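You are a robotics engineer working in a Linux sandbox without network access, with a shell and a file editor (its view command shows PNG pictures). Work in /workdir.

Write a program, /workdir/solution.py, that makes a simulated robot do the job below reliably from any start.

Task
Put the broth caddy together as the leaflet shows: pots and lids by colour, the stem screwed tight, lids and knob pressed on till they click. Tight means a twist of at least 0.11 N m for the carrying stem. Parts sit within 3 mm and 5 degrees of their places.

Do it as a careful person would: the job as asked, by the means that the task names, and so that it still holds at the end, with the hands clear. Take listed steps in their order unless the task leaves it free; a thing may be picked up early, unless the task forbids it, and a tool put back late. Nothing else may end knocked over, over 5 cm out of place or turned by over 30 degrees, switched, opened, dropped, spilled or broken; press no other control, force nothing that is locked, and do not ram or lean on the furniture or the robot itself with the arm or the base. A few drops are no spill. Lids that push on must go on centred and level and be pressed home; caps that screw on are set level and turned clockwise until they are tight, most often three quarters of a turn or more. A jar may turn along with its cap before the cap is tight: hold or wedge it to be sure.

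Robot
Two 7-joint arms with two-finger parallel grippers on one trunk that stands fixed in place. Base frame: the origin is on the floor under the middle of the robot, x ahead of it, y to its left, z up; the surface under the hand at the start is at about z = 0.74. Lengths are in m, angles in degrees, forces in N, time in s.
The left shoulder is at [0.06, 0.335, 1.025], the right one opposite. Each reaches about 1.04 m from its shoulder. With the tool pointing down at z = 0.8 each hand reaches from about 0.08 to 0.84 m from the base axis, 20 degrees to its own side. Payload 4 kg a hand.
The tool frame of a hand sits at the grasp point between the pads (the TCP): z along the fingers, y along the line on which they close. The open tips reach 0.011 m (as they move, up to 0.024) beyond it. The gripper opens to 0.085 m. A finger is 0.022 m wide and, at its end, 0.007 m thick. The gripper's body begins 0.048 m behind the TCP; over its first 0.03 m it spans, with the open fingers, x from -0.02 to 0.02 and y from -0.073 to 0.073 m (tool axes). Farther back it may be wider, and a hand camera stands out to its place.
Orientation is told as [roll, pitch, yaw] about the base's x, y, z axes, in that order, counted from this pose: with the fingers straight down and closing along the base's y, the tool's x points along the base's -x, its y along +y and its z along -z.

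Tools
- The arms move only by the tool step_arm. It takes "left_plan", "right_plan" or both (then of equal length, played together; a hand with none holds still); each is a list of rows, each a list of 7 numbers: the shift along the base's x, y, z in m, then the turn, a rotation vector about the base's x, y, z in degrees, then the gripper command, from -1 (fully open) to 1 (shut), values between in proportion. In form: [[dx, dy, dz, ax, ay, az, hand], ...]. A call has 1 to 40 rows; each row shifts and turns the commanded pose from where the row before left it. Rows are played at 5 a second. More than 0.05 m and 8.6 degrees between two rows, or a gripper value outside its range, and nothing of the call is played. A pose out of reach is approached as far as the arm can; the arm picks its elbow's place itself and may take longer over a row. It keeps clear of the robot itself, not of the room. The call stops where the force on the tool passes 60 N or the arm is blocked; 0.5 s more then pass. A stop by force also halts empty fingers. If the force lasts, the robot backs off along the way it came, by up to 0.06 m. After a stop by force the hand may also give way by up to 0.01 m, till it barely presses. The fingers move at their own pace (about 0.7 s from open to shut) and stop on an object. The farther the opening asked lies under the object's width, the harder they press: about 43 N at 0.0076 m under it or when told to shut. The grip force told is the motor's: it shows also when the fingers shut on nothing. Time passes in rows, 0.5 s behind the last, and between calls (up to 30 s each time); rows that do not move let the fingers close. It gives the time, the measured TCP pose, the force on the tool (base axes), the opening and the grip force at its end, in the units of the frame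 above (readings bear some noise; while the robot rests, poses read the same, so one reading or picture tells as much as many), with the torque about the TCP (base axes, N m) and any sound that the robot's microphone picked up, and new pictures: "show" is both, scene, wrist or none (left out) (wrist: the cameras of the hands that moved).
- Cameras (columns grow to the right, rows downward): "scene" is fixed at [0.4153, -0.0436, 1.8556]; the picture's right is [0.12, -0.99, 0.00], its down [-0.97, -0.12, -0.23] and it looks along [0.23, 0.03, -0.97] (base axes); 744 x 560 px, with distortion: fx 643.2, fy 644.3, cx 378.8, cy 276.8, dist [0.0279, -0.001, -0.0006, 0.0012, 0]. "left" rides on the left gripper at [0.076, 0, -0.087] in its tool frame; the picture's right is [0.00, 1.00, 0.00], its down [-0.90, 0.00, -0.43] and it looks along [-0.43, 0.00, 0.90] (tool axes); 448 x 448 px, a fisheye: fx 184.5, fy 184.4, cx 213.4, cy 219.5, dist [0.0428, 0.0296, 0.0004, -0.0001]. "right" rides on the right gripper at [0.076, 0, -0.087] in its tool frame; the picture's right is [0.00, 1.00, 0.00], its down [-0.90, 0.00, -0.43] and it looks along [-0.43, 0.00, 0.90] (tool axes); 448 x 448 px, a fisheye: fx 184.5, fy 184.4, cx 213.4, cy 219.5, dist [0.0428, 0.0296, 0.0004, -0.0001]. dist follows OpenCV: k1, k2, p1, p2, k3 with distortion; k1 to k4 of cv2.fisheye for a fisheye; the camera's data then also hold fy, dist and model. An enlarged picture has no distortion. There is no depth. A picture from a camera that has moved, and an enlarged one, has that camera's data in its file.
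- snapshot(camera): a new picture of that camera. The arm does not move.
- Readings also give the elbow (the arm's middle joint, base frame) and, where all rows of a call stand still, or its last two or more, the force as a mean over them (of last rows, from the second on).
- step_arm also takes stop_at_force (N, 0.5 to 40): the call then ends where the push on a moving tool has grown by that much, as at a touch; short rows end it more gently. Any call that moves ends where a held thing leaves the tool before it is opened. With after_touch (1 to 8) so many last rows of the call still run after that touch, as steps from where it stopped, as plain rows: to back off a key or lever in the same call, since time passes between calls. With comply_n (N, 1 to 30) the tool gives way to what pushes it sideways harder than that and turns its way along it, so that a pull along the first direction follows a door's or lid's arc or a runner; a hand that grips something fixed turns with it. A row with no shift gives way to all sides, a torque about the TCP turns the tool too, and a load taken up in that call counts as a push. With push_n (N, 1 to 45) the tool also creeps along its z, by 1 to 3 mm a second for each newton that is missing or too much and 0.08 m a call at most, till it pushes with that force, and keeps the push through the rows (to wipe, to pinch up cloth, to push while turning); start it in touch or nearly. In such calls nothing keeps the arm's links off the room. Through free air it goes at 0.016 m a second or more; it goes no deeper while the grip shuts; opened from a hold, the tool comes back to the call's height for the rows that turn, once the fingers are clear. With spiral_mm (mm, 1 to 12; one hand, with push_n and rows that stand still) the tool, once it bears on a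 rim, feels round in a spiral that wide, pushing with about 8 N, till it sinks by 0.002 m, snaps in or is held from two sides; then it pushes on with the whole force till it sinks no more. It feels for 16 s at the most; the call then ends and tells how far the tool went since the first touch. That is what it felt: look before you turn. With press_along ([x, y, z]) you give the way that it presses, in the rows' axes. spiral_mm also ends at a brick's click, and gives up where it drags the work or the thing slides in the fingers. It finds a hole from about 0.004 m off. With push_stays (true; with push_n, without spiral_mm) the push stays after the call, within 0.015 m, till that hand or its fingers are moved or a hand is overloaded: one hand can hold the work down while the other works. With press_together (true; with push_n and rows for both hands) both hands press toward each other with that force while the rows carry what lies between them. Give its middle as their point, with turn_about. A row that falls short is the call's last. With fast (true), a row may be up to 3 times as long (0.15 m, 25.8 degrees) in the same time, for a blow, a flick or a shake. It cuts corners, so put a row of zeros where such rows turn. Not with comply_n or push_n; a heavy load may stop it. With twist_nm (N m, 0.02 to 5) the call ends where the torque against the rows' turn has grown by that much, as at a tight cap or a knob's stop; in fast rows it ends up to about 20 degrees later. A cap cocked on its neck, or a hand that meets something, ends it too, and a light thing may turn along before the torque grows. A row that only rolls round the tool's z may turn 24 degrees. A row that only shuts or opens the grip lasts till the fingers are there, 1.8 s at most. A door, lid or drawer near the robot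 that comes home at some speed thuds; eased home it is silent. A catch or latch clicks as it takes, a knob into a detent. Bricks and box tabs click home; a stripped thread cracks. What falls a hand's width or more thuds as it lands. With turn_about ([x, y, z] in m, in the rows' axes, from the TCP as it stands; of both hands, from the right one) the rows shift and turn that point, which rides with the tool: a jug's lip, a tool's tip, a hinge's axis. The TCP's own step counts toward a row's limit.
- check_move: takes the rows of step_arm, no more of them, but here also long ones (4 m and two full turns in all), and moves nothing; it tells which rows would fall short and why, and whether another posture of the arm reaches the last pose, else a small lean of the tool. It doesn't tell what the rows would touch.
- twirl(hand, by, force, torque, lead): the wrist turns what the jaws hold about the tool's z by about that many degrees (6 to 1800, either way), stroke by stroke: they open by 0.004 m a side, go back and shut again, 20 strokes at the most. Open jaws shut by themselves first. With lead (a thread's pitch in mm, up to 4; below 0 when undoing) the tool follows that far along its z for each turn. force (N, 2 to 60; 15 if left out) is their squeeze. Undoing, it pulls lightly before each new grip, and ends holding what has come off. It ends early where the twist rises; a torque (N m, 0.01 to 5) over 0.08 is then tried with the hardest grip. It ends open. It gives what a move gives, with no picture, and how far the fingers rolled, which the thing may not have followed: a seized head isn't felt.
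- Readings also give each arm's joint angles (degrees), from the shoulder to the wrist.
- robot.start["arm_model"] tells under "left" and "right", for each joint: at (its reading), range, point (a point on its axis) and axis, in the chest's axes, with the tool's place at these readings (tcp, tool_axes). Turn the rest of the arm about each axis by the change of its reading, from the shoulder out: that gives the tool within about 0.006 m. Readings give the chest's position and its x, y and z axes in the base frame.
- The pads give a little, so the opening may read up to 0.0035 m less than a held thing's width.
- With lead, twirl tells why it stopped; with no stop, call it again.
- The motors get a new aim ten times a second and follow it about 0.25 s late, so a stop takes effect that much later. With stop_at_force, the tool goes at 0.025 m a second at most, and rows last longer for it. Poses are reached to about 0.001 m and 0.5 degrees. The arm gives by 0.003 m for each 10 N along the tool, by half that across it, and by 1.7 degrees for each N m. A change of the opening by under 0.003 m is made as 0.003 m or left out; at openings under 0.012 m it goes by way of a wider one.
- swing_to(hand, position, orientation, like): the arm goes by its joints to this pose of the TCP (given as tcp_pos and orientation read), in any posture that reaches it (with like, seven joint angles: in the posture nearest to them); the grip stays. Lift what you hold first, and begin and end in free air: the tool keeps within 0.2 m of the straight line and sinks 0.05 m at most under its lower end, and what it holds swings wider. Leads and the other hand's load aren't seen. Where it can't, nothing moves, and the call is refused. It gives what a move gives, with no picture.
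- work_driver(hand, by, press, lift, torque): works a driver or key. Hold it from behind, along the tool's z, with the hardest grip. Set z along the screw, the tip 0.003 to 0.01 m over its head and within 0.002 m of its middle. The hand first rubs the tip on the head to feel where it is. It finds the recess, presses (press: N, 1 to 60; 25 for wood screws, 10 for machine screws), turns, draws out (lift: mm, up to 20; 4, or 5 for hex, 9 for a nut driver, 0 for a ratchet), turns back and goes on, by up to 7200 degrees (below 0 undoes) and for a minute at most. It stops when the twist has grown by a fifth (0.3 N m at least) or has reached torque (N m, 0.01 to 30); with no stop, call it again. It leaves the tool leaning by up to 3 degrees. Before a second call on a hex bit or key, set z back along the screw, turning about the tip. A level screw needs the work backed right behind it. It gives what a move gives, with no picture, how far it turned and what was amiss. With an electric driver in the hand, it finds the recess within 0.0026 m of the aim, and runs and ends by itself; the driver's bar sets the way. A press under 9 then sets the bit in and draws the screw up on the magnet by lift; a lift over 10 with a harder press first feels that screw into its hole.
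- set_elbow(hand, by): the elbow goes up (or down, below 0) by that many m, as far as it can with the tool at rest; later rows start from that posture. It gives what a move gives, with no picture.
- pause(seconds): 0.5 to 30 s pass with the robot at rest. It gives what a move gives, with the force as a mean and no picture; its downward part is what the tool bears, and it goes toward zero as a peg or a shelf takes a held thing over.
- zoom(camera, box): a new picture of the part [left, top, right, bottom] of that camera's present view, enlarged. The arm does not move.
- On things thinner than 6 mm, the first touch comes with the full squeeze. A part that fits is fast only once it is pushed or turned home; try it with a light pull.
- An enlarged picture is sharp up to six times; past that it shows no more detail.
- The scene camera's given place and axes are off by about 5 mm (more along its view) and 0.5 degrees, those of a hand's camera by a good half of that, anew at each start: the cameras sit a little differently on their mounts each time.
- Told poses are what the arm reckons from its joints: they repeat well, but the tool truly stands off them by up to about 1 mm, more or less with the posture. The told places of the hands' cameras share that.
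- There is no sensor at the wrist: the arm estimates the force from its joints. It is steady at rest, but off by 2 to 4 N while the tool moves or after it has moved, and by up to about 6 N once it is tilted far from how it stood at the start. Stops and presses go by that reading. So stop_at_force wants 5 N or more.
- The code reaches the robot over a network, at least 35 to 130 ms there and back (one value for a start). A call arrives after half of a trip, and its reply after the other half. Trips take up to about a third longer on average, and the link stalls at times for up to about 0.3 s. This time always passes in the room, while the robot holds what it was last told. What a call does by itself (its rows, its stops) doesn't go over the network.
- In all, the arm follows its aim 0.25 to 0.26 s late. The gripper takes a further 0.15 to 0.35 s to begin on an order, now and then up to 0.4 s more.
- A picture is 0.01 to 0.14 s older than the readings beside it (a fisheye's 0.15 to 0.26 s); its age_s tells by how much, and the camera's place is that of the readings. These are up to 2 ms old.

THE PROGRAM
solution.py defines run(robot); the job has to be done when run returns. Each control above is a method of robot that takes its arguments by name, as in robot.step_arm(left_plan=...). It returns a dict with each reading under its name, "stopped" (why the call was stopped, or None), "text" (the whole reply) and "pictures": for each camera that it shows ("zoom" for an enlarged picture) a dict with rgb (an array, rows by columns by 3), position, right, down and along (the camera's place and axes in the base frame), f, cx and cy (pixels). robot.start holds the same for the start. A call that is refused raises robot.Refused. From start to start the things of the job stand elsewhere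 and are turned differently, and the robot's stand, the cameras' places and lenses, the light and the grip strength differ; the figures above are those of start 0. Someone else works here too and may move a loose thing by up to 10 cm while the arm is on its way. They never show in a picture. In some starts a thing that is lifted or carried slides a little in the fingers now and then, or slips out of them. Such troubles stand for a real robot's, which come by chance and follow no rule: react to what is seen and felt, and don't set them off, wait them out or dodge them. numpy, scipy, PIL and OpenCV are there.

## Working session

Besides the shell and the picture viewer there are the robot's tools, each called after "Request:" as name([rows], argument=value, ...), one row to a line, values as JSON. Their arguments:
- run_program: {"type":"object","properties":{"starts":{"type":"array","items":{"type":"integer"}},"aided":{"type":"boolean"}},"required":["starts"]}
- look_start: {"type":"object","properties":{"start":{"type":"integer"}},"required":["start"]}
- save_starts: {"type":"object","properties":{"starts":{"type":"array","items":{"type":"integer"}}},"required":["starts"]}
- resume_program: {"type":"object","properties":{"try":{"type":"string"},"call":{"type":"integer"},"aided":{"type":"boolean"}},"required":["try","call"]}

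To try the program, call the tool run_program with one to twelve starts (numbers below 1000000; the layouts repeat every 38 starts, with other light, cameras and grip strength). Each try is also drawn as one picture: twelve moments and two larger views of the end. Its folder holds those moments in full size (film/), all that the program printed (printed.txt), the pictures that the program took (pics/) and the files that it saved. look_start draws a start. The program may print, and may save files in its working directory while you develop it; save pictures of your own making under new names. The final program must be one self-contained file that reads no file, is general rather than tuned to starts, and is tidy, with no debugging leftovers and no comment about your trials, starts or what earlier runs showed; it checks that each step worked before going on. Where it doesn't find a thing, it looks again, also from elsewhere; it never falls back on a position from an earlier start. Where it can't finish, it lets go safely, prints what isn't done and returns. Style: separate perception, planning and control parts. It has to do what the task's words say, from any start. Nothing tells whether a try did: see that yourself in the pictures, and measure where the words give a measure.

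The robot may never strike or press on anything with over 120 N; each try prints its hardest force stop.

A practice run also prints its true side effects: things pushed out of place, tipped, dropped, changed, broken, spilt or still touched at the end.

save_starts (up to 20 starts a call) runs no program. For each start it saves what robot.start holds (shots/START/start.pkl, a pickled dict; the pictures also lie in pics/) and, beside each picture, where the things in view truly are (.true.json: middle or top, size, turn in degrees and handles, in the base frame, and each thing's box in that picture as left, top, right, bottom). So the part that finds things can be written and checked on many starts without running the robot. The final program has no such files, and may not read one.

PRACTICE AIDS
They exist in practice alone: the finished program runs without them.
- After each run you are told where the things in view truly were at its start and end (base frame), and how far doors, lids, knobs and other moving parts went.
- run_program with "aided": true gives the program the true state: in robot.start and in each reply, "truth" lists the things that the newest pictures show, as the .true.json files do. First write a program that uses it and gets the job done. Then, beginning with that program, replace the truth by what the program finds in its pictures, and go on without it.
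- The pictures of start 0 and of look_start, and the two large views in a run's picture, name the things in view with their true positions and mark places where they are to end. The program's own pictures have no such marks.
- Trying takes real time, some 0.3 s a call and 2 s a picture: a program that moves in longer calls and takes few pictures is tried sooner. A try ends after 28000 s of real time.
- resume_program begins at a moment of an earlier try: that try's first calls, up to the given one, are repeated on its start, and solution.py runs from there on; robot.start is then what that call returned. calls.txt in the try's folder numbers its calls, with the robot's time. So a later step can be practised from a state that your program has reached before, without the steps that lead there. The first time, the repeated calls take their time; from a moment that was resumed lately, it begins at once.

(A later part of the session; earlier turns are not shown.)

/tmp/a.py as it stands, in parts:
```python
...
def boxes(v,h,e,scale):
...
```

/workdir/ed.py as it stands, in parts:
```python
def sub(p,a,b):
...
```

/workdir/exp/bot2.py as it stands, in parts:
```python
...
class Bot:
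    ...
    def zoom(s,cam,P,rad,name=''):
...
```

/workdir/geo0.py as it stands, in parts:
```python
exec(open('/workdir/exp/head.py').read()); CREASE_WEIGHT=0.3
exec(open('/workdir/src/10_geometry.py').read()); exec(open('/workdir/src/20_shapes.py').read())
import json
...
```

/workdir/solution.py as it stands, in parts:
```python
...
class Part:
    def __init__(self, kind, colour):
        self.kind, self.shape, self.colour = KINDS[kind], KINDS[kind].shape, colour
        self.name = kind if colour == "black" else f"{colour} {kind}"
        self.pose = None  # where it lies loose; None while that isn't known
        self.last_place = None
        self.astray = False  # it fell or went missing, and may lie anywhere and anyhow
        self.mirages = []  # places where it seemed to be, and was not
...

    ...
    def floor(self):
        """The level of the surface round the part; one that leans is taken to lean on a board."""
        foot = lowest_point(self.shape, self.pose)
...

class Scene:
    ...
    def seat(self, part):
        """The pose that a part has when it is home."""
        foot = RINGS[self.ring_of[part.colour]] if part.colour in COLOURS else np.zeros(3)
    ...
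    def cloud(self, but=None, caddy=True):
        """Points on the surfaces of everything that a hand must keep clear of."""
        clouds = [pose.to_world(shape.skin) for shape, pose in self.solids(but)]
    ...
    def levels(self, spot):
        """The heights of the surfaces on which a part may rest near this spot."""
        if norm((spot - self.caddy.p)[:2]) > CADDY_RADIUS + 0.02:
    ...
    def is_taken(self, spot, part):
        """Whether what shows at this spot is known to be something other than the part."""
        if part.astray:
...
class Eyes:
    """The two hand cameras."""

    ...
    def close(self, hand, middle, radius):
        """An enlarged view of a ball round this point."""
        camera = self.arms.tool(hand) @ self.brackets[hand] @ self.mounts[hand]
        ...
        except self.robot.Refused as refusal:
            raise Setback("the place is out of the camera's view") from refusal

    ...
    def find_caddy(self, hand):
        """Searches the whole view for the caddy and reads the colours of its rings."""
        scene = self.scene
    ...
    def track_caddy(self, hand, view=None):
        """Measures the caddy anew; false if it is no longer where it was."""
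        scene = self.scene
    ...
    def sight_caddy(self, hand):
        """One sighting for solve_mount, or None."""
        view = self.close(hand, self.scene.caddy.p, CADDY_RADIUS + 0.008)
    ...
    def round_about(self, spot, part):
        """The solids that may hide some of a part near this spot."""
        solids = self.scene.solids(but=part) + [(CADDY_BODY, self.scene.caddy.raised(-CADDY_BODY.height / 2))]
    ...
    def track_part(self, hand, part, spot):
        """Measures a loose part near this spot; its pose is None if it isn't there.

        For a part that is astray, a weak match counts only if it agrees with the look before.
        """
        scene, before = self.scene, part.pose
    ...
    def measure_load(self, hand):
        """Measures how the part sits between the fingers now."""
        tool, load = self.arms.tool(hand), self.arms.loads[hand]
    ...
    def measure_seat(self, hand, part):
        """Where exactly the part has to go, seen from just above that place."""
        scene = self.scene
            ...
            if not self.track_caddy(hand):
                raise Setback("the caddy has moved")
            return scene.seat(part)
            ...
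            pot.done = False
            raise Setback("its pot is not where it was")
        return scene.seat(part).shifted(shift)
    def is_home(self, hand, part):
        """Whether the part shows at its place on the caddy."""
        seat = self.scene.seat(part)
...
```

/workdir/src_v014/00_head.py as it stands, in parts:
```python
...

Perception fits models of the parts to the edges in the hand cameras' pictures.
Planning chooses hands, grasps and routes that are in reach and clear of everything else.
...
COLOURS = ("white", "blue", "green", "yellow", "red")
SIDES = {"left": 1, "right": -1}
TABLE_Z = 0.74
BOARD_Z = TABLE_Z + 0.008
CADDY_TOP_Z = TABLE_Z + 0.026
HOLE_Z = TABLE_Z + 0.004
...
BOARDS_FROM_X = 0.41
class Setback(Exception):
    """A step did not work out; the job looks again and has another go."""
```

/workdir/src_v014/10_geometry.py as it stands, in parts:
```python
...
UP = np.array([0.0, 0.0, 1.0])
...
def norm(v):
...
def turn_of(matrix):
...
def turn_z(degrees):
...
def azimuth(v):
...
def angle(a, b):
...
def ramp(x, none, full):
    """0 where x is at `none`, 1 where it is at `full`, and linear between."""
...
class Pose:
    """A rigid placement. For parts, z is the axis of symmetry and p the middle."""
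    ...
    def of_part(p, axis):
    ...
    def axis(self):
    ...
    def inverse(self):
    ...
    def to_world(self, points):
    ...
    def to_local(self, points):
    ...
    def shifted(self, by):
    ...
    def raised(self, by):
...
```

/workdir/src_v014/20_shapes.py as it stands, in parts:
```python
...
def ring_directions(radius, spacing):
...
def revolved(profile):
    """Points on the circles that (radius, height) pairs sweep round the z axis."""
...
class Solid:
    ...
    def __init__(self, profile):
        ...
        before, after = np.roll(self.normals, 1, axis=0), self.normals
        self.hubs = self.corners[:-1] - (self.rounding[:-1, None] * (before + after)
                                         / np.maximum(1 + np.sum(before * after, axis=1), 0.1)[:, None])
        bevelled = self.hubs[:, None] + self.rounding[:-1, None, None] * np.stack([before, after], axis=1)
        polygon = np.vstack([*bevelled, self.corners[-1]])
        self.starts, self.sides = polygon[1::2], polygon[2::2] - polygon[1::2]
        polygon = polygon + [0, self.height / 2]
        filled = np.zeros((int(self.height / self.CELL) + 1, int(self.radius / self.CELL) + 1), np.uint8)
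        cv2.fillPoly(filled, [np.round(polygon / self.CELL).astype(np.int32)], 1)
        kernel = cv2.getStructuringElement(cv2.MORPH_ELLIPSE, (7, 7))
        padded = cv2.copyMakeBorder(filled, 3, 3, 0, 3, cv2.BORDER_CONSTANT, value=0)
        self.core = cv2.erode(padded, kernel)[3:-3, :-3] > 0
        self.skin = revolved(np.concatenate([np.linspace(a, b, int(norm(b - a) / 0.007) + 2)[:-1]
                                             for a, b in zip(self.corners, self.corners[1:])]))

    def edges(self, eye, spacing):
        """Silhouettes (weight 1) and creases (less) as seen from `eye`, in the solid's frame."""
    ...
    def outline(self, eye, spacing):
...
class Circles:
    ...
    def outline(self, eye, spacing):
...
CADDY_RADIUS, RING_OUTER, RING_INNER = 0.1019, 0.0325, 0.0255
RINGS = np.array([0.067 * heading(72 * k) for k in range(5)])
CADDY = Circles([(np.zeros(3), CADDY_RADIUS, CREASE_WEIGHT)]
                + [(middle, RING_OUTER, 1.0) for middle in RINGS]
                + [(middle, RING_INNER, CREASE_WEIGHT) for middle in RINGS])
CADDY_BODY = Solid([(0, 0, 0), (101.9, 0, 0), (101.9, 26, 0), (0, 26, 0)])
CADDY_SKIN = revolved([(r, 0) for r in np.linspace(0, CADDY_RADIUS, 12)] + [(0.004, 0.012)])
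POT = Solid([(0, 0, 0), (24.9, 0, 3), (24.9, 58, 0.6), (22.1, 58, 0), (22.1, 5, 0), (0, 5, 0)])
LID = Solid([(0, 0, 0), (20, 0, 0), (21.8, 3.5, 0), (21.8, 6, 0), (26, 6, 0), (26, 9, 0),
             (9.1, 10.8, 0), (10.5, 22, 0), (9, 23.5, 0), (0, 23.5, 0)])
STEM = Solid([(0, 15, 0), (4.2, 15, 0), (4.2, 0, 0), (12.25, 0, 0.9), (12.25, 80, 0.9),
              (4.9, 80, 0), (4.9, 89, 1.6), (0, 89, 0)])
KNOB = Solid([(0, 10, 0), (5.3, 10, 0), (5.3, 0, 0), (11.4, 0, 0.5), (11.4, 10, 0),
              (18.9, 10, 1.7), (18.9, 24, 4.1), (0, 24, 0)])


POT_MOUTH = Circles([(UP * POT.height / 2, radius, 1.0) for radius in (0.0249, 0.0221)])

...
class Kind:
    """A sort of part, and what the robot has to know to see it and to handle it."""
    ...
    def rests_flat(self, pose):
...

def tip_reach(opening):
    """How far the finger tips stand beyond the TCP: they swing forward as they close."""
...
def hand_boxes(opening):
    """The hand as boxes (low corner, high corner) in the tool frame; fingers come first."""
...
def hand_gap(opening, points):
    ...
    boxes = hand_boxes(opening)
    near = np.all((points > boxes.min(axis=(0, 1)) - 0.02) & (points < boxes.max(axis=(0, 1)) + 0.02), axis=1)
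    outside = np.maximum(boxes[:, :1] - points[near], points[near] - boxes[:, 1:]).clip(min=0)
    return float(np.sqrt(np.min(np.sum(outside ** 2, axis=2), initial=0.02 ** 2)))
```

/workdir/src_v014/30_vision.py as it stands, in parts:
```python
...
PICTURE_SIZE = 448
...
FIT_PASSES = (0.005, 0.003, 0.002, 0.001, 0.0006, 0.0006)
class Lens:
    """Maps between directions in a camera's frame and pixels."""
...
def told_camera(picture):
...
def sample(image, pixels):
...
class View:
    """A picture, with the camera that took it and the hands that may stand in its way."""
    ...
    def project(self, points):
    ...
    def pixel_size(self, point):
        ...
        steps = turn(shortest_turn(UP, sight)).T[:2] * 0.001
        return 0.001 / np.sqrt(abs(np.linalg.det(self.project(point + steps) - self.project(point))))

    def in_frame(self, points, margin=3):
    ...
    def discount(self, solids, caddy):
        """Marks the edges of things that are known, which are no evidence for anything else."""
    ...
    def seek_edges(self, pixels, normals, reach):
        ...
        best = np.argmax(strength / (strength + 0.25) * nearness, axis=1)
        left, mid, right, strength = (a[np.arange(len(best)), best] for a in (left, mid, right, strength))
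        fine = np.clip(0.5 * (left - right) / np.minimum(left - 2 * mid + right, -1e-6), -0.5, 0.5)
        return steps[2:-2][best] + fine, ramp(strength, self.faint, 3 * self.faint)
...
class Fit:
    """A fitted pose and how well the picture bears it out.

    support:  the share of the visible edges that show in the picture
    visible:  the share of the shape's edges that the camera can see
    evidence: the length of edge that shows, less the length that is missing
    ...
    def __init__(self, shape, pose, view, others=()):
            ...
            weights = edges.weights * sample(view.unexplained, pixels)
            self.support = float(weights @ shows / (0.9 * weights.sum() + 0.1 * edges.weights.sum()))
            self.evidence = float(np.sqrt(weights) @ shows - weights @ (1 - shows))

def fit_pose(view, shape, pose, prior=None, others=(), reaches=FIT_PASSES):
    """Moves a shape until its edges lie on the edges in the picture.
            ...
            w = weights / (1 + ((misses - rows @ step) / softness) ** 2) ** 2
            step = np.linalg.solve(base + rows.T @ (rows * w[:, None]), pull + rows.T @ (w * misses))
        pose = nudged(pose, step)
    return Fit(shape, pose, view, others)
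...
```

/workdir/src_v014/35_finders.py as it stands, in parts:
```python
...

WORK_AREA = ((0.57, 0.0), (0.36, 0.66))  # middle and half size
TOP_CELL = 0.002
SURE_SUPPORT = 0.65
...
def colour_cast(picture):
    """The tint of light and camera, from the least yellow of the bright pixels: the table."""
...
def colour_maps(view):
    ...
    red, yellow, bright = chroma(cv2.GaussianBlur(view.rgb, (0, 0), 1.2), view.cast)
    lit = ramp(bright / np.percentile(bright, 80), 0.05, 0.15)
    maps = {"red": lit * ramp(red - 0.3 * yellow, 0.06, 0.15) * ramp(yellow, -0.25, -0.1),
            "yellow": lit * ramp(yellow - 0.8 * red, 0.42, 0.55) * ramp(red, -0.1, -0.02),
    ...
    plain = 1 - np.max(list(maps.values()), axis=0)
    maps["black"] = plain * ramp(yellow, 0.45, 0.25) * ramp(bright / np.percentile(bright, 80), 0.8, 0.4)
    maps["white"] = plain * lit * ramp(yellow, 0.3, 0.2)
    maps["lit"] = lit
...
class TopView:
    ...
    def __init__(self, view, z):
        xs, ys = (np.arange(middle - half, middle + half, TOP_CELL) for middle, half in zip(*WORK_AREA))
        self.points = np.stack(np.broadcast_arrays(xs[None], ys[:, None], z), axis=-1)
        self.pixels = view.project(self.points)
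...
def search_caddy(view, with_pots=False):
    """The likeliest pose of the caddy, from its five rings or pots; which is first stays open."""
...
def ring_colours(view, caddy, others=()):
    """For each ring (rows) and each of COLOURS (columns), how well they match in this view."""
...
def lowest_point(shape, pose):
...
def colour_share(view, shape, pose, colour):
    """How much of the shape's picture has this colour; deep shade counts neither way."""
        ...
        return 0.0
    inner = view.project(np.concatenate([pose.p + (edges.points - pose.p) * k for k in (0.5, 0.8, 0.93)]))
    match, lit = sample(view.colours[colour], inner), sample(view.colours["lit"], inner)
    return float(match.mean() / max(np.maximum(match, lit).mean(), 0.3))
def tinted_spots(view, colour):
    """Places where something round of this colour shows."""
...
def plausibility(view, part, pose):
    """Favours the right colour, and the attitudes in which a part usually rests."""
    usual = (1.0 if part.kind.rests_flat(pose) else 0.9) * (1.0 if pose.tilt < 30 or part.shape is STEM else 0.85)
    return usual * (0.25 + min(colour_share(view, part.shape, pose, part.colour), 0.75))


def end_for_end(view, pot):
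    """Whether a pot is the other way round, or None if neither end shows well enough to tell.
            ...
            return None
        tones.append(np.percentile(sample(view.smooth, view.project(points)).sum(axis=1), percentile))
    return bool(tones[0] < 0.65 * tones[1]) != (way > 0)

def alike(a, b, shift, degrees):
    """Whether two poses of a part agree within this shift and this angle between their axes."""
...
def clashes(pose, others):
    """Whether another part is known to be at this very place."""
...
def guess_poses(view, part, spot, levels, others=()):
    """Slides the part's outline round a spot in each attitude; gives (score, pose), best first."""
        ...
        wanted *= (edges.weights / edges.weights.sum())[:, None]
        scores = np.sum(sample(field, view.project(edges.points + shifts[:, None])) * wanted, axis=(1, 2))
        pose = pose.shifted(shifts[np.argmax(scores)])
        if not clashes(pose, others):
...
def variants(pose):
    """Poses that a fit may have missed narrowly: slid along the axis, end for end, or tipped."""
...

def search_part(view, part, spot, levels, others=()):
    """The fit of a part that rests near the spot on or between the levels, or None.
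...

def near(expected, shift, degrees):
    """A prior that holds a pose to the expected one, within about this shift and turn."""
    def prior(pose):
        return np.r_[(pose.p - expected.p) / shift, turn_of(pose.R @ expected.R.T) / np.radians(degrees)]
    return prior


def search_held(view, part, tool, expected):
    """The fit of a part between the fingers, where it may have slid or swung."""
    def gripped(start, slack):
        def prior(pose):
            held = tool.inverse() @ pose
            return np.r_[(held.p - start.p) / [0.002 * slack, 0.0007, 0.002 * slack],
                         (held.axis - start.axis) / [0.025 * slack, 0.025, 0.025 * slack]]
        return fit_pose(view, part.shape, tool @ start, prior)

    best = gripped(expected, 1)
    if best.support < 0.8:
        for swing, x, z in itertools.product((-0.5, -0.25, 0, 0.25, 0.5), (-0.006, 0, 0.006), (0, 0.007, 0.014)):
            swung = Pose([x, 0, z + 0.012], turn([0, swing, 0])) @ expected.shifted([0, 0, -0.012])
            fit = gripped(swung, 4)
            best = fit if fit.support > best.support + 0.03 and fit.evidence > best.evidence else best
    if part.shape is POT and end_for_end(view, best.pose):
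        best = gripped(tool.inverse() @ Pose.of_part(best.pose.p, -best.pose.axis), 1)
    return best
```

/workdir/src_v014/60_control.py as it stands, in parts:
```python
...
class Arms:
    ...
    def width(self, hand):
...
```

```bash
cd /workdir && python - <<'E'
from ed import sub
sub(20,'''        self.hubs = self.corners[:-1] - (self.rounding[:-1, None] * (before + after)
                                         / np.maximum(1 + np.sum(before * after, axis=1), 0.1)[:, None])
        bevelled = self.hubs[:, None] + self.rounding[:-1, None, None] * np.stack([before, after], axis=1)
        polygon = np.vstack([*bevelled, self.corners[-1]])
        self.starts, self.sides = polygon[1::2], polygon[2::2] - polygon[1::2]
        polygon = polygon + [0, self.height / 2]
        filled = np.zeros((int(self.height / self.CELL) + 1, int(self.radius / self.CELL) + 1), np.uint8)
        cv2.fillPoly(filled, [np.round(polygon / self.CELL).astype(np.int32)], 1)
        kernel = cv2.getStructuringElement(cv2.MORPH_ELLIPSE, (7, 7))
        padded = cv2.copyMakeBorder(filled, 3, 3, 0, 3, cv2.BORDER_CONSTANT, value=0)
        self.core = cv2.erode(padded, kernel)[3:-3, :-3] > 0
        self.skin = revolved(np.concatenate([np.linspace(a, b, int(norm(b - a) / 0.007) + 2)[:-1]
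                                             for a, b in zip(self.corners, self.corners[1:])]))
''','''        mitres = (before + after) / np.maximum(1 + np.sum(before * after, axis=1), 0.1)[:, None]
        self.hubs = self.corners[:-1] - self.rounding[:-1, None] * mitres
        spokes = self.rounding[:-1, None, None] * np.stack([before, after], axis=1)
        polygon = np.vstack([*(self.hubs[:, None] + spokes), self.corners[-1]])
        self.starts, self.sides = polygon[1::2], polygon[2::2] - polygon[1::2]
        self.core = self.cells_within(polygon + [0, self.height / 2])
        self.skin = revolved(np.concatenate([np.linspace(a, b, int(norm(b - a) / 0.007) + 2)[:-1]
                                             for a, b in zip(self.corners, self.corners[1:])]))

    def cells_within(self, polygon):
        """A grid over the half section (height by radius), true well inside the polygon."""
        size = int(self.height / self.CELL) + 1, int(self.radius / self.CELL) + 1
        filled = np.zeros(size, np.uint8)
        cv2.fillPoly(filled, [np.round(polygon / self.CELL).astype(np.int32)], 1)
        kernel = cv2.getStructuringElement(cv2.MORPH_ELLIPSE, (7, 7))
        padded = cv2.copyMakeBorder(filled, 3, 3, 0, 3, cv2.BORDER_CONSTANT, value=0)
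        return cv2.erode(padded, kernel)[3:-3, :-3] > 0
''')
sub(20,'''              (18.9, 10, 1.7), (18.9, 24, 4.1), (0, 24, 0)])


POT_MOUTH''','''              (18.9, 10, 1.7), (18.9, 24, 4.1), (0, 24, 0)])
POT_MOUTH''')
s=open('src/20_shapes.py').read()
a=s.index('KINDS = '); b=s.index('def tip_reach')
s=s[:a]+'''DEPTHS = (0.011, 0.0075, 0.005, 0.003)
KINDS = {kind.name: kind for kind in (
    Kind("stem", STEM, attitudes=[(0, 1), (90, 36)],
         flat_tilts=(0, 90), drop_tilts=(0, 90),
         grips=[(0.025, 0.060, (0.022, 0.015, 0.005, 0.003))]
         + [(0.025, height, DEPTHS) for height in (0.045, 0.070, 0.030, 0.015)],
         seat_height=0.0, way_in=0.012, play=0.008, direct_tilt=5, grip_slant=0),
    Kind("pot", POT, attitudes=[(0, 1), (16, 8), (90, 18), (180, 1)],
         flat_tilts=(0, 90, 180), drop_tilts=(0, 90, 180),
         grips=[(0.050, 0.048, (0.016, 0.011, 0.005)), (0.050, 0.030, DEPTHS),
                (0.050, 0.010, (0.016, 0.011, 0.005))],
         seat_height=-0.022, way_in=0.022, play=0.004, direct_tilt=30, grip_slant=35),
    Kind("lid", LID, attitudes=[(0, 1), (20, 8), (139, 12), (180, 1)],
         flat_tilts=(0, 180), drop_tilts=(0, 20, 40, 139, 180),
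         grips=[(0.021, 0.022, (0.0095, 0.007, 0.0055, 0.004)),
                (0.052, 0.0075, (0.007, 0.005, 0.003))],
         seat_height=0.030, way_in=0.006, play=0.0035, direct_tilt=30, grip_slant=30),
    Kind("knob", KNOB, attitudes=[(0, 1), (20, 6), (51, 12), (90, 12), (180, 1)],
         flat_tilts=(0, 90, 180), drop_tilts=(0, 51, 90, 180),
         grips=[(0.038, 0.016, (0.010, 0.007, 0.005, 0.003)),
                (0.038, 0.012, (0.007, 0.005, 0.003))],
         seat_height=0.080, way_in=0.009, play=0.007, direct_tilt=5, grip_slant=25))}


'''+s[b:]
open('src/20_shapes.py','w').write(s)
sub(20,'''    near = np.all((points > boxes.min(axis=(0, 1)) - 0.02) & (points < boxes.max(axis=(0, 1)) + 0.02), axis=1)
    outside = np.maximum(boxes[:, :1] - points[near], points[near] - boxes[:, 1:]).clip(min=0)
''','''    low, high = boxes.min(axis=(0, 1)) - 0.02, boxes.max(axis=(0, 1)) + 0.02
    points = points[np.all((points > low) & (points < high), axis=1)]
    outside = np.maximum(boxes[:, :1] - points, points - boxes[:, 1:]).clip(min=0)
''')
sub(30,'''        return 0.001 / np.sqrt(abs(np.linalg.det(self.project(point + steps) - self.project(point))))
''','''        area = abs(np.linalg.det(self.project(point + steps) - self.project(point)))
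        return 0.001 / np.sqrt(area)
''')
sub(30,'''        left, mid, right, strength = (a[np.arange(len(best)), best] for a in (left, mid, right, strength))
''','''        chosen = np.arange(len(best)), best
        left, mid, right, strength = left[chosen], mid[chosen], right[chosen], strength[chosen]
''')
sub(30,'''            self.support = float(weights @ shows / (0.9 * weights.sum() + 0.1 * edges.weights.sum()))
''','''            expected = 0.9 * weights.sum() + 0.1 * edges.weights.sum()
            self.support = float(weights @ shows / expected)
''')
sub(30,'''            step = np.linalg.solve(base + rows.T @ (rows * w[:, None]), pull + rows.T @ (w * misses))
''','''            step = np.linalg.solve(base + (rows.T * w) @ rows, pull + (rows.T * w) @ misses)
''')
sub(30,'''    support:  the share of the visible edges that show in the picture
''','''    support:  the share of the visible edges that show, leaving aside those of known things
''')
sub(35,'''    maps["black"] = plain * ramp(yellow, 0.45, 0.25) * ramp(bright / np.percentile(bright, 80), 0.8, 0.4)
''','''    maps["black"] = plain * ramp(yellow, 0.45, 0.25) * ramp(bright, 0.8, 0.4)
''')
sub(35,'''    lit = ramp(bright / np.percentile(bright, 80), 0.05, 0.15)
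''','''    bright = bright / np.percentile(bright, 80)
    lit = ramp(bright, 0.05, 0.15)
''')
sub(35,'''        xs, ys = (np.arange(middle - half, middle + half, TOP_CELL) for middle, half in zip(*WORK_AREA))
''','''        xs, ys = (np.arange(low, high, TOP_CELL) for low, high in WORK_AREA)
''')
sub(35,'WORK_AREA = ((0.57, 0.0), (0.36, 0.66))  # middle and half size','WORK_AREA = ((0.21, 0.93), (-0.66, 0.66))  # the ranges of x and y')
sub(35,'''    inner = view.project(np.concatenate([pose.p + (edges.points - pose.p) * k for k in (0.5, 0.8, 0.93)]))
''','''    spokes = edges.points - pose.p
    inner = view.project(np.concatenate([pose.p + share * spokes for share in (0.5, 0.8, 0.93)]))
''')
sub(35,'''    usual = (1.0 if part.kind.rests_flat(pose) else 0.9) * (1.0 if pose.tilt < 30 or part.shape is STEM else 0.85)
    return usual * (0.25 + min(colour_share(view, part.shape, pose, part.colour), 0.75))
''','''    flat = 1.0 if part.kind.rests_flat(pose) else 0.9
    upright = 1.0 if pose.tilt < 30 or part.shape is STEM else 0.85
    return flat * upright * (0.25 + min(colour_share(view, part.shape, pose, part.colour), 0.75))
''')
sub(35,'''        tones.append(np.percentile(sample(view.smooth, view.project(points)).sum(axis=1), percentile))
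''','''        light = sample(view.smooth, view.project(points)).sum(axis=1)
        tones.append(np.percentile(light, percentile))
''')
sub(35,'''        scores = np.sum(sample(field, view.project(edges.points + shifts[:, None])) * wanted, axis=(1, 2))
''','''        seen = sample(field, view.project(edges.points + shifts[:, None]))
        scores = np.sum(seen * wanted, axis=(1, 2))
''')
s=open('src/35_finders.py').read()
a=s.index('def search_part')
s=s[:a]+'''def near(expected, shift, degrees):
    """A prior that holds a pose to the expected one, within about this shift and turn."""
    def prior(pose):
        turned = turn_of(pose.R @ expected.R.T)
        return np.r_[(pose.p - expected.p) / shift, turned / np.radians(degrees)]
    return prior


def resting_between(shape, levels):
    """A prior that has the lowest point of a shape somewhere among these levels."""
    middle, slack = (max(levels) + min(levels)) / 2, (max(levels) - min(levels)) / 4
    return lambda pose: np.r_[lowest_point(shape, pose) - middle] / slack


def resting_flat(shape, level, tilt):
    """A prior that has a shape on this level, on its side (tilt 90) or on one of its ends."""
    def prior(pose):
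        askew = pose.axis[2] if tilt == 90 else pose.axis[:2]
        return np.r_[(lowest_point(shape, pose) - level) / 0.001, askew / 0.002]
    return prior


def search_part(view, part, spot, levels, others=()):
    """The fit of a part that rests near the spot on or between the levels, or None.

    Where the picture leaves a choice, the part is taken to lie flat and as it was last seen.
    """
    shape, kind = part.shape, part.kind
    known = [] if part.pose is None else [part.pose]

    def fitted(start, prior=resting_between(shape, levels)):
        return fit_pose(view, shape, start, prior, others)

    def merit(fit):
        pose = fit.pose
        if fit.visible <= 0.4 or clashes(pose, others):
            return 0.0
        on_a_level = np.abs(lowest_point(shape, pose) - np.array(levels)).min() < 0.0015
        flat = on_a_level and kind.rests_flat(pose)
        stayed = any(alike(pose, last, 0.004, 8) for last in known)
        return (1 + 0.08 * flat + 0.08 * stayed) * fit.evidence * plausibility(view, part, pose)

    guesses = known + [pose for _, pose in guess_poses(view, part, spot, levels, others)]
    if not guesses:
        return None
    count = 33 if shape is KNOB or part.astray else 7
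    best = max(map(fitted, guesses[:count]), key=merit)
    best = max([best, *map(fitted, variants(best.pose))], key=merit)
    starts = [best.pose] + guesses[:2 + len(known)]
    flat_fits = [fitted(pose, resting_flat(shape, level, tilt))
                 for tilt, level, pose in itertools.product(kind.flat_tilts, levels, starts)
                 if abs(pose.tilt - tilt) < 25 and abs(lowest_point(shape, pose) - level) < 0.015]
    best = max([best, *flat_fits], key=merit)
    if shape is POT:
        reverse = end_for_end(view, best.pose)
        if reverse is None:
            reverse = any(angle(best.pose.axis, last.axis) > 160 for last in known)
        if reverse:
            best = Fit(shape, Pose.of_part(best.pose.p, -best.pose.axis), view, others)
    right_colour = colour_share(view, shape, best.pose, part.colour) > 0.35
    return best if best.support > SURE_SUPPORT and right_colour and merit(best) > 0 else None


def search_held(view, part, tool, expected):
    """The fit of a part between the fingers, where it may have slid or swung."""
    def gripped(start, slack):
        def prior(pose):
            held = tool.inverse() @ pose
            return np.r_[(held.p - start.p) / [0.002 * slack, 0.0007, 0.002 * slack],
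                         (held.axis - start.axis) / [0.025 * slack, 0.025, 0.025 * slack]]
        return fit_pose(view, part.shape, tool @ start, prior)

    best = gripped(expected, 1)
    if best.support < 0.8:
        swings, across, outward = (-0.5, -0.25, 0, 0.25, 0.5), (-0.006, 0, 0.006), (0, 0.007, 0.014)
        for swing, x, z in itertools.product(swings, across, outward):
            swung = Pose([x, 0, z + 0.012], turn([0, swing, 0])) @ expected.shifted([0, 0, -0.012])
            fit = gripped(swung, 4)
            if fit.support > best.support + 0.03 and fit.evidence > best.evidence:
                best = fit
    if part.shape is POT and end_for_end(view, best.pose):
        best = gripped(tool.inverse() @ Pose.of_part(best.pose.p, -best.pose.axis), 1)
    return best


'''
open('src/35_finders.py','w').write(s)
E
cat > src/40_scene.py <<'E'
# ======================================================================================
# Perception: what is known of the scene, and how the hand cameras keep it up to date
# ======================================================================================


class Part:
    """One of the twelve parts, and what is known of it."""

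    def __init__(self, kind, colour):
        self.kind, self.shape, self.colour = KINDS[kind], KINDS[kind].shape, colour
        self.name = kind if colour == "black" else f"{colour} {kind}"
        self.pose = None  # where it lies loose; None while that isn't known
        self.last_place = None
        self.astray = False  # it fell or went missing, and may lie anywhere and anyhow
        self.mirages = []  # places where it seemed to be, and was not
        self.on_caddy = False
        self.done = False
        self.goes = self.setbacks = 0

    @property
    def floor(self):
        """The level of the surface round the part; one that leans is taken to lean on a board."""
        foot = lowest_point(self.shape, self.pose)
        flat = self.pose.p[0] < BOARDS_FROM_X or self.kind.rests_flat(self.pose)
        return TABLE_Z if flat and foot < (TABLE_Z + BOARD_Z) / 2 else max(BOARD_Z, foot - 0.003)


class Scene:
    """The caddy and its parts."""

    def __init__(self):
        self.caddy = None
        self.ring_of = {}
        self.back_wall = 0.0  # nothing is known of the room beyond the farthest part
        self.stem, self.knob = Part("stem", "black"), Part("knob", "black")
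        self.pots = {colour: Part("pot", colour) for colour in COLOURS}
        self.lids = {colour: Part("lid", colour) for colour in COLOURS}
        self.steps = [[self.stem], [*self.pots.values()], [*self.lids.values()], [self.knob]]
        self.parts = [part for step in self.steps for part in step]

    def seat(self, part):
        """The pose that a part has when it is home."""
        foot = RINGS[self.ring_of[part.colour]] if part.colour in COLOURS else np.zeros(3)
        return self.caddy @ Pose(foot + UP * (part.kind.seat_height + part.shape.height / 2))

    def solids(self, but=None):
        """The (shape, pose) of each part whose place is known."""
        return [(part.shape, self.seat(part) if part.on_caddy else part.pose) for part in self.parts
                if part is not but and (part.on_caddy or part.pose is not None)]

    def round_about(self, spot, part):
        """The solids that may hide some of a part near this spot."""
        body = CADDY_BODY, self.caddy.raised(-CADDY_BODY.height / 2)
        return [(shape, pose) for shape, pose in [*self.solids(but=part), body]
                if level_distance(pose.p, spot) < shape.radius + 0.14]

    def cloud(self, but=None, caddy=True):
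        """Points on the surfaces of everything that a hand must keep clear of."""
        clouds = [pose.to_world(shape.skin) for shape, pose in self.solids(but)]
        if caddy and self.caddy is not None:
            clouds.append(self.caddy.to_world(CADDY_SKIN))
        return np.concatenate(clouds + [np.zeros((0, 3))])

    def levels(self, spot):
        """The heights of the surfaces on which a part may rest near this spot."""
        if level_distance(spot, self.caddy.p) > CADDY_RADIUS + 0.02:
            return [TABLE_Z, BOARD_Z]
        tops = {self.seat(part).p[2] + part.shape.height / 2 for part in self.parts
                if part.on_caddy and part.colour in COLOURS}
        return [TABLE_Z, HOLE_Z, CADDY_TOP_Z, *tops]

    def is_taken(self, spot, part):
        """Whether what shows at this spot is known to be something other than the part."""
        if part.astray:
            places = [(mirage, 0.03) for mirage in part.mirages]
        else:
            places = [(pose.p, shape.radius + 0.008) for shape, pose in self.solids(but=part)]
            places.append((self.caddy.p, CADDY_RADIUS))
        return any(level_distance(spot, middle) < radius for middle, radius in places)

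    def next_part(self):
        """The part to work on; within a step, one that keeps giving trouble waits for the rest."""
        for step in self.steps:
            waiting = [part for part in step if not part.done]
            if waiting:
                return min(waiting, key=lambda part: (part.setbacks // 3, not part.astray))
        return None


class Eyes:
    """The two hand cameras."""

    def __init__(self, robot, arms, scene):
        self.robot, self.arms, self.scene = robot, arms, scene
        self.mounts = {hand: Pose(np.zeros(3)) for hand in SIDES}
        self.casts, self.lenses, self.brackets = {}, {}, {}

    # ---- pictures

    def view(self, hand, picture):
        hands = [(self.arms.tool(side), hand_boxes(self.arms.width(side))) for side in SIDES]
        return View(picture, self.mounts[hand], hands, self.casts[hand])

    def wide(self, hand):
        picture = self.robot.snapshot(camera=hand)["pictures"][hand]
        if hand not in self.casts:
            self.casts[hand], self.lenses[hand] = colour_cast(picture), Lens(picture)
            self.brackets[hand] = self.arms.tool(hand).inverse() @ told_camera(picture)
        return self.view(hand, picture)

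    def close(self, hand, middle, radius):
        """An enlarged view of a ball round this point."""
        camera = self.arms.tool(hand) @ self.brackets[hand] @ self.mounts[hand]
        facing = Pose.of_part(middle, middle - camera.p)
        rim = facing.to_world(radius * ring_directions(1.0, 0.2)[0])
        pixels = self.lenses[hand].pixels(camera.to_local(rim)).clip(0, PICTURE_SIZE)
        box = [int(edge) for edge in (*pixels.min(axis=0), *pixels.max(axis=0))]
        try:
            return self.view(hand, self.robot.zoom(camera=hand, box=box)["pictures"]["zoom"])
        except self.robot.Refused as refusal:
            raise Setback("the place is out of the camera's view") from refusal

    def hiders(self, hand, but=None):
        """The solids that may stand between a camera and the caddy."""
        tool, load = self.arms.tool(hand), self.arms.loads[hand]
        near_by = [(shape, pose) for shape, pose in self.scene.solids(but)
                   if level_distance(pose.p, tool.p) < 0.25]
        return near_by + ([(load.part.shape, tool @ load.held)] if load else [])

    # ---- the caddy

    def find_caddy(self, hand):
        """Searches the whole view for the caddy and reads the colours of its rings."""
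        scene, view = self.scene, self.wide(hand)
        guess = search_caddy(view, any(pot.on_caddy for pot in scene.pots.values()))
        if view.outline(CADDY, guess)[1] < 0.8:
            return False
        view = self.close(hand, guess.p, CADDY_RADIUS)
        matches = ring_colours(view, guess)
        rings, colours = linear_sum_assignment(matches, maximize=True)
        before = scene.caddy, scene.ring_of
        scene.caddy = guess
        scene.ring_of = {COLOURS[colour]: ring for ring, colour in zip(rings, colours)}
        if np.sort(matches[rings, colours])[1] > 0.3 and self.track_caddy(hand, view):
            return True
        scene.caddy, scene.ring_of = before
        return False

    def track_caddy(self, hand, view=None):
        """Measures the caddy anew; false if it is no longer where it was."""
        scene, hiders = self.scene, self.hiders(hand)
        view = view or self.close(hand, scene.caddy.p, CADDY_RADIUS)
        fit = fit_pose(view, CADDY, scene.caddy, standing_on_table, hiders, (0.008,) + FIT_PASSES)
        if fit.support < SURE_SUPPORT or fit.visible < 0.12:
            return False
        matches = ring_colours(view, fit.pose, hiders)
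        for colour, ring in scene.ring_of.items():
            lead = matches[ring].max() - matches[ring, COLOURS.index(colour)]
            if lead > 0.6 and COLOURS[matches[ring].argmax()] != "white":
                return False
        scene.caddy = Pose([*fit.pose.p[:2], CADDY_TOP_Z], turn_z(azimuth(fit.pose.R[:, 0])))
        return True

    def sight_caddy(self, hand):
        """One sighting for solve_mount, or None."""
        view = self.close(hand, self.scene.caddy.p, CADDY_RADIUS + 0.008)
        found = search_caddy(view)
        fifths = round((azimuth(self.scene.caddy.R[:, 0]) - azimuth(found.R[:, 0])) / 72)
        guess = found @ Pose(np.zeros(3), turn_z(72 * fifths))
        fit = fit_pose(view, CADDY, guess, others=self.hiders(hand))
        return (view.told, view.camera.inverse() @ fit.pose) if fit.support > 0.75 else None

    # ---- loose parts

    def likely_places(self, view, part):
        """Up to three places where a wide view shows something like the part, the best first."""
        scene = self.scene
        spots = [spot for spot in tinted_spots(view, part.colour) if not scene.is_taken(spot, part)]
        guesses = []
        for spot in spots[:8 if part.astray or part.colour in ("white", "black") else 3]:
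            others = scene.round_about(spot, part)
            guesses += guess_poses(view, part, spot, scene.levels(spot), others)[:1]
        places = []
        for score, pose in sorted(guesses, key=lambda guess: -guess[0]):
            new = all(norm(pose.p - place) > 0.02 for place in places)
            if score >= 0.35 and new and not scene.is_taken(pose.p, part):
                places.append(pose.p)
        return places[:3]

    def find_parts(self, hand, parts):
        """Searches the whole view for these parts, the boldly coloured ones first."""
        view = self.wide(hand)
        if any(part.astray for part in parts):
            view.discount(self.scene.solids(), self.scene.caddy)
        for part in sorted(parts, key=lambda part: {"white": 1, "black": 2}.get(part.colour, 0)):
            for place in self.likely_places(view, part):
                if self.track_part(hand, part, place):
                    break

    def track_part(self, hand, part, spot):
        """Measures a loose part near this spot; its pose is None if it isn't there.

        For a part that is astray, a weak match counts only if it agrees with the look before.
        """
        scene, before = self.scene, part.pose
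        view = self.close(hand, spot, part.shape.reach + 0.02)
        others = scene.round_about(spot, part)
        if part.astray:
            view.discount(others, scene.caddy)
        fit = search_part(view, part, spot, scene.levels(spot), others)
        found = fit is not None and not scene.is_taken(fit.pose.p, part)
        if part.astray and before is not None:
            found = found and (fit.support > 0.8 or alike(fit.pose, before, 0.008, 20))
            if not found:
                part.mirages.append(before.p)
        part.pose = fit.pose if found else None
        if found:
            part.last_place = part.pose.p
        return found

    def recheck_near(self, hand, spot, but):
        """Measures anew the loose parts in plain view round a spot; gives those that are gone."""
        view, gone = self.wide(hand), []
        for part in self.scene.parts:
            if part is but or part.pose is None or norm(part.pose.p - spot) > 0.2:
                continue
            others = self.scene.round_about(part.pose.p, part)
            in_view = view.outline(part.shape, part.pose, others)[1] > 0.7
            if in_view and not self.track_part(hand, part, part.pose.p):
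                gone.append(part)
        return gone

    # ---- parts in the hand and on the caddy

    def measure_load(self, hand):
        """Measures how the part sits between the fingers now."""
        tool, load = self.arms.tool(hand), self.arms.loads[hand]
        view = self.close(hand, (tool @ load.held).p, load.part.shape.reach + 0.012)
        fit = search_held(view, load.part, tool, load.held)
        if fit.support > 0.5:
            load.held = tool.inverse() @ fit.pose
        return fit.support > 0.5

    def measure_seat(self, hand, part):
        """Where exactly the part has to go, seen from just above that place."""
        scene = self.scene
        if part.shape is not LID:
            if not self.track_caddy(hand):
                raise Setback("the caddy has moved")
            return scene.seat(part)
        pot = scene.pots[part.colour]
        standing = scene.seat(pot)
        view = self.close(hand, standing.p + UP * POT.height / 2, 0.04)
        fit = fit_pose(view, POT_MOUTH, standing, near(standing, 0.001, 0.3),
                       self.hiders(hand, but=pot), FIT_PASSES[2:])
        shift = (fit.pose.p - standing.p) * [1, 1, 0]
        if fit.support < 0.4 or norm(shift) > 0.004:
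            pot.done = False
            raise Setback("its pot is not where it was")
        return scene.seat(part).shifted(shift)

    def is_home(self, hand, part):
        """Whether the part shows at its place on the caddy."""
        seat = self.scene.seat(part)
        view = self.close(hand, seat.p, part.shape.reach + 0.015)
        shape = POT_MOUTH if part.shape is POT else part.shape
        fit = fit_pose(view, shape, seat, near(seat, 0.003, 2.0), self.hiders(hand, but=part))
        if part.shape is POT:
            shows = fit.support > 0.4 and not end_for_end(view, fit.pose)
        else:
            shows = fit.support > 0.55
        off = fit.pose.p - seat.p
        return shows and norm(off[:2]) < 0.006 and abs(off[2]) < 0.003 and fit.pose.tilt < 5


E
python - <<'E'
from ed import sub
sub(10,'''def turn(rotvec):''','''def level_distance(a, b):
    return float(np.hypot(a[0] - b[0], a[1] - b[1]))


def turn(rotvec):''')
E
awk 'length>100 {print FILENAME":"FNR": "$0}' src/[0-4]*.py src/[67]*.py
```

```text
src/60_control.py:48:         """Takes the tool through the poses, a row for each; gives why it stopped early, if it did."""
src/60_control.py:50:         rows = [[float(value) for value in (*(b.p - a.p), *np.degrees(turn_of(b.R @ a.R.T)), fingers)]
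src/60_control.py:54:             reply = self.call("step_arm", **{f"{hand}_plan": rows[first:first + ROWS_IN_A_CALL]}, **guards)
src/60_control.py:100:         return self.play(hand, [self.tool(hand)] * (rows + 1), push_n=force, press_along=[0, 0, -1], **options)
src/70_job.py:79:         for hand, parts in (("left", scene.steps[0] + scene.steps[1]), ("right", scene.steps[2] + scene.steps[3])):
src/70_job.py:241:                 if "torque" in arms.twirl(hand, 720, force=20, torque=TIGHT_NM, lead=THREAD_PITCH_MM):
src/70_job.py:244:                 arms.move(hand, Pose.of_tool(home.p + 0.002 * UP, arms.tool(hand).lean_and_yaw()[1]), 0.001)
```

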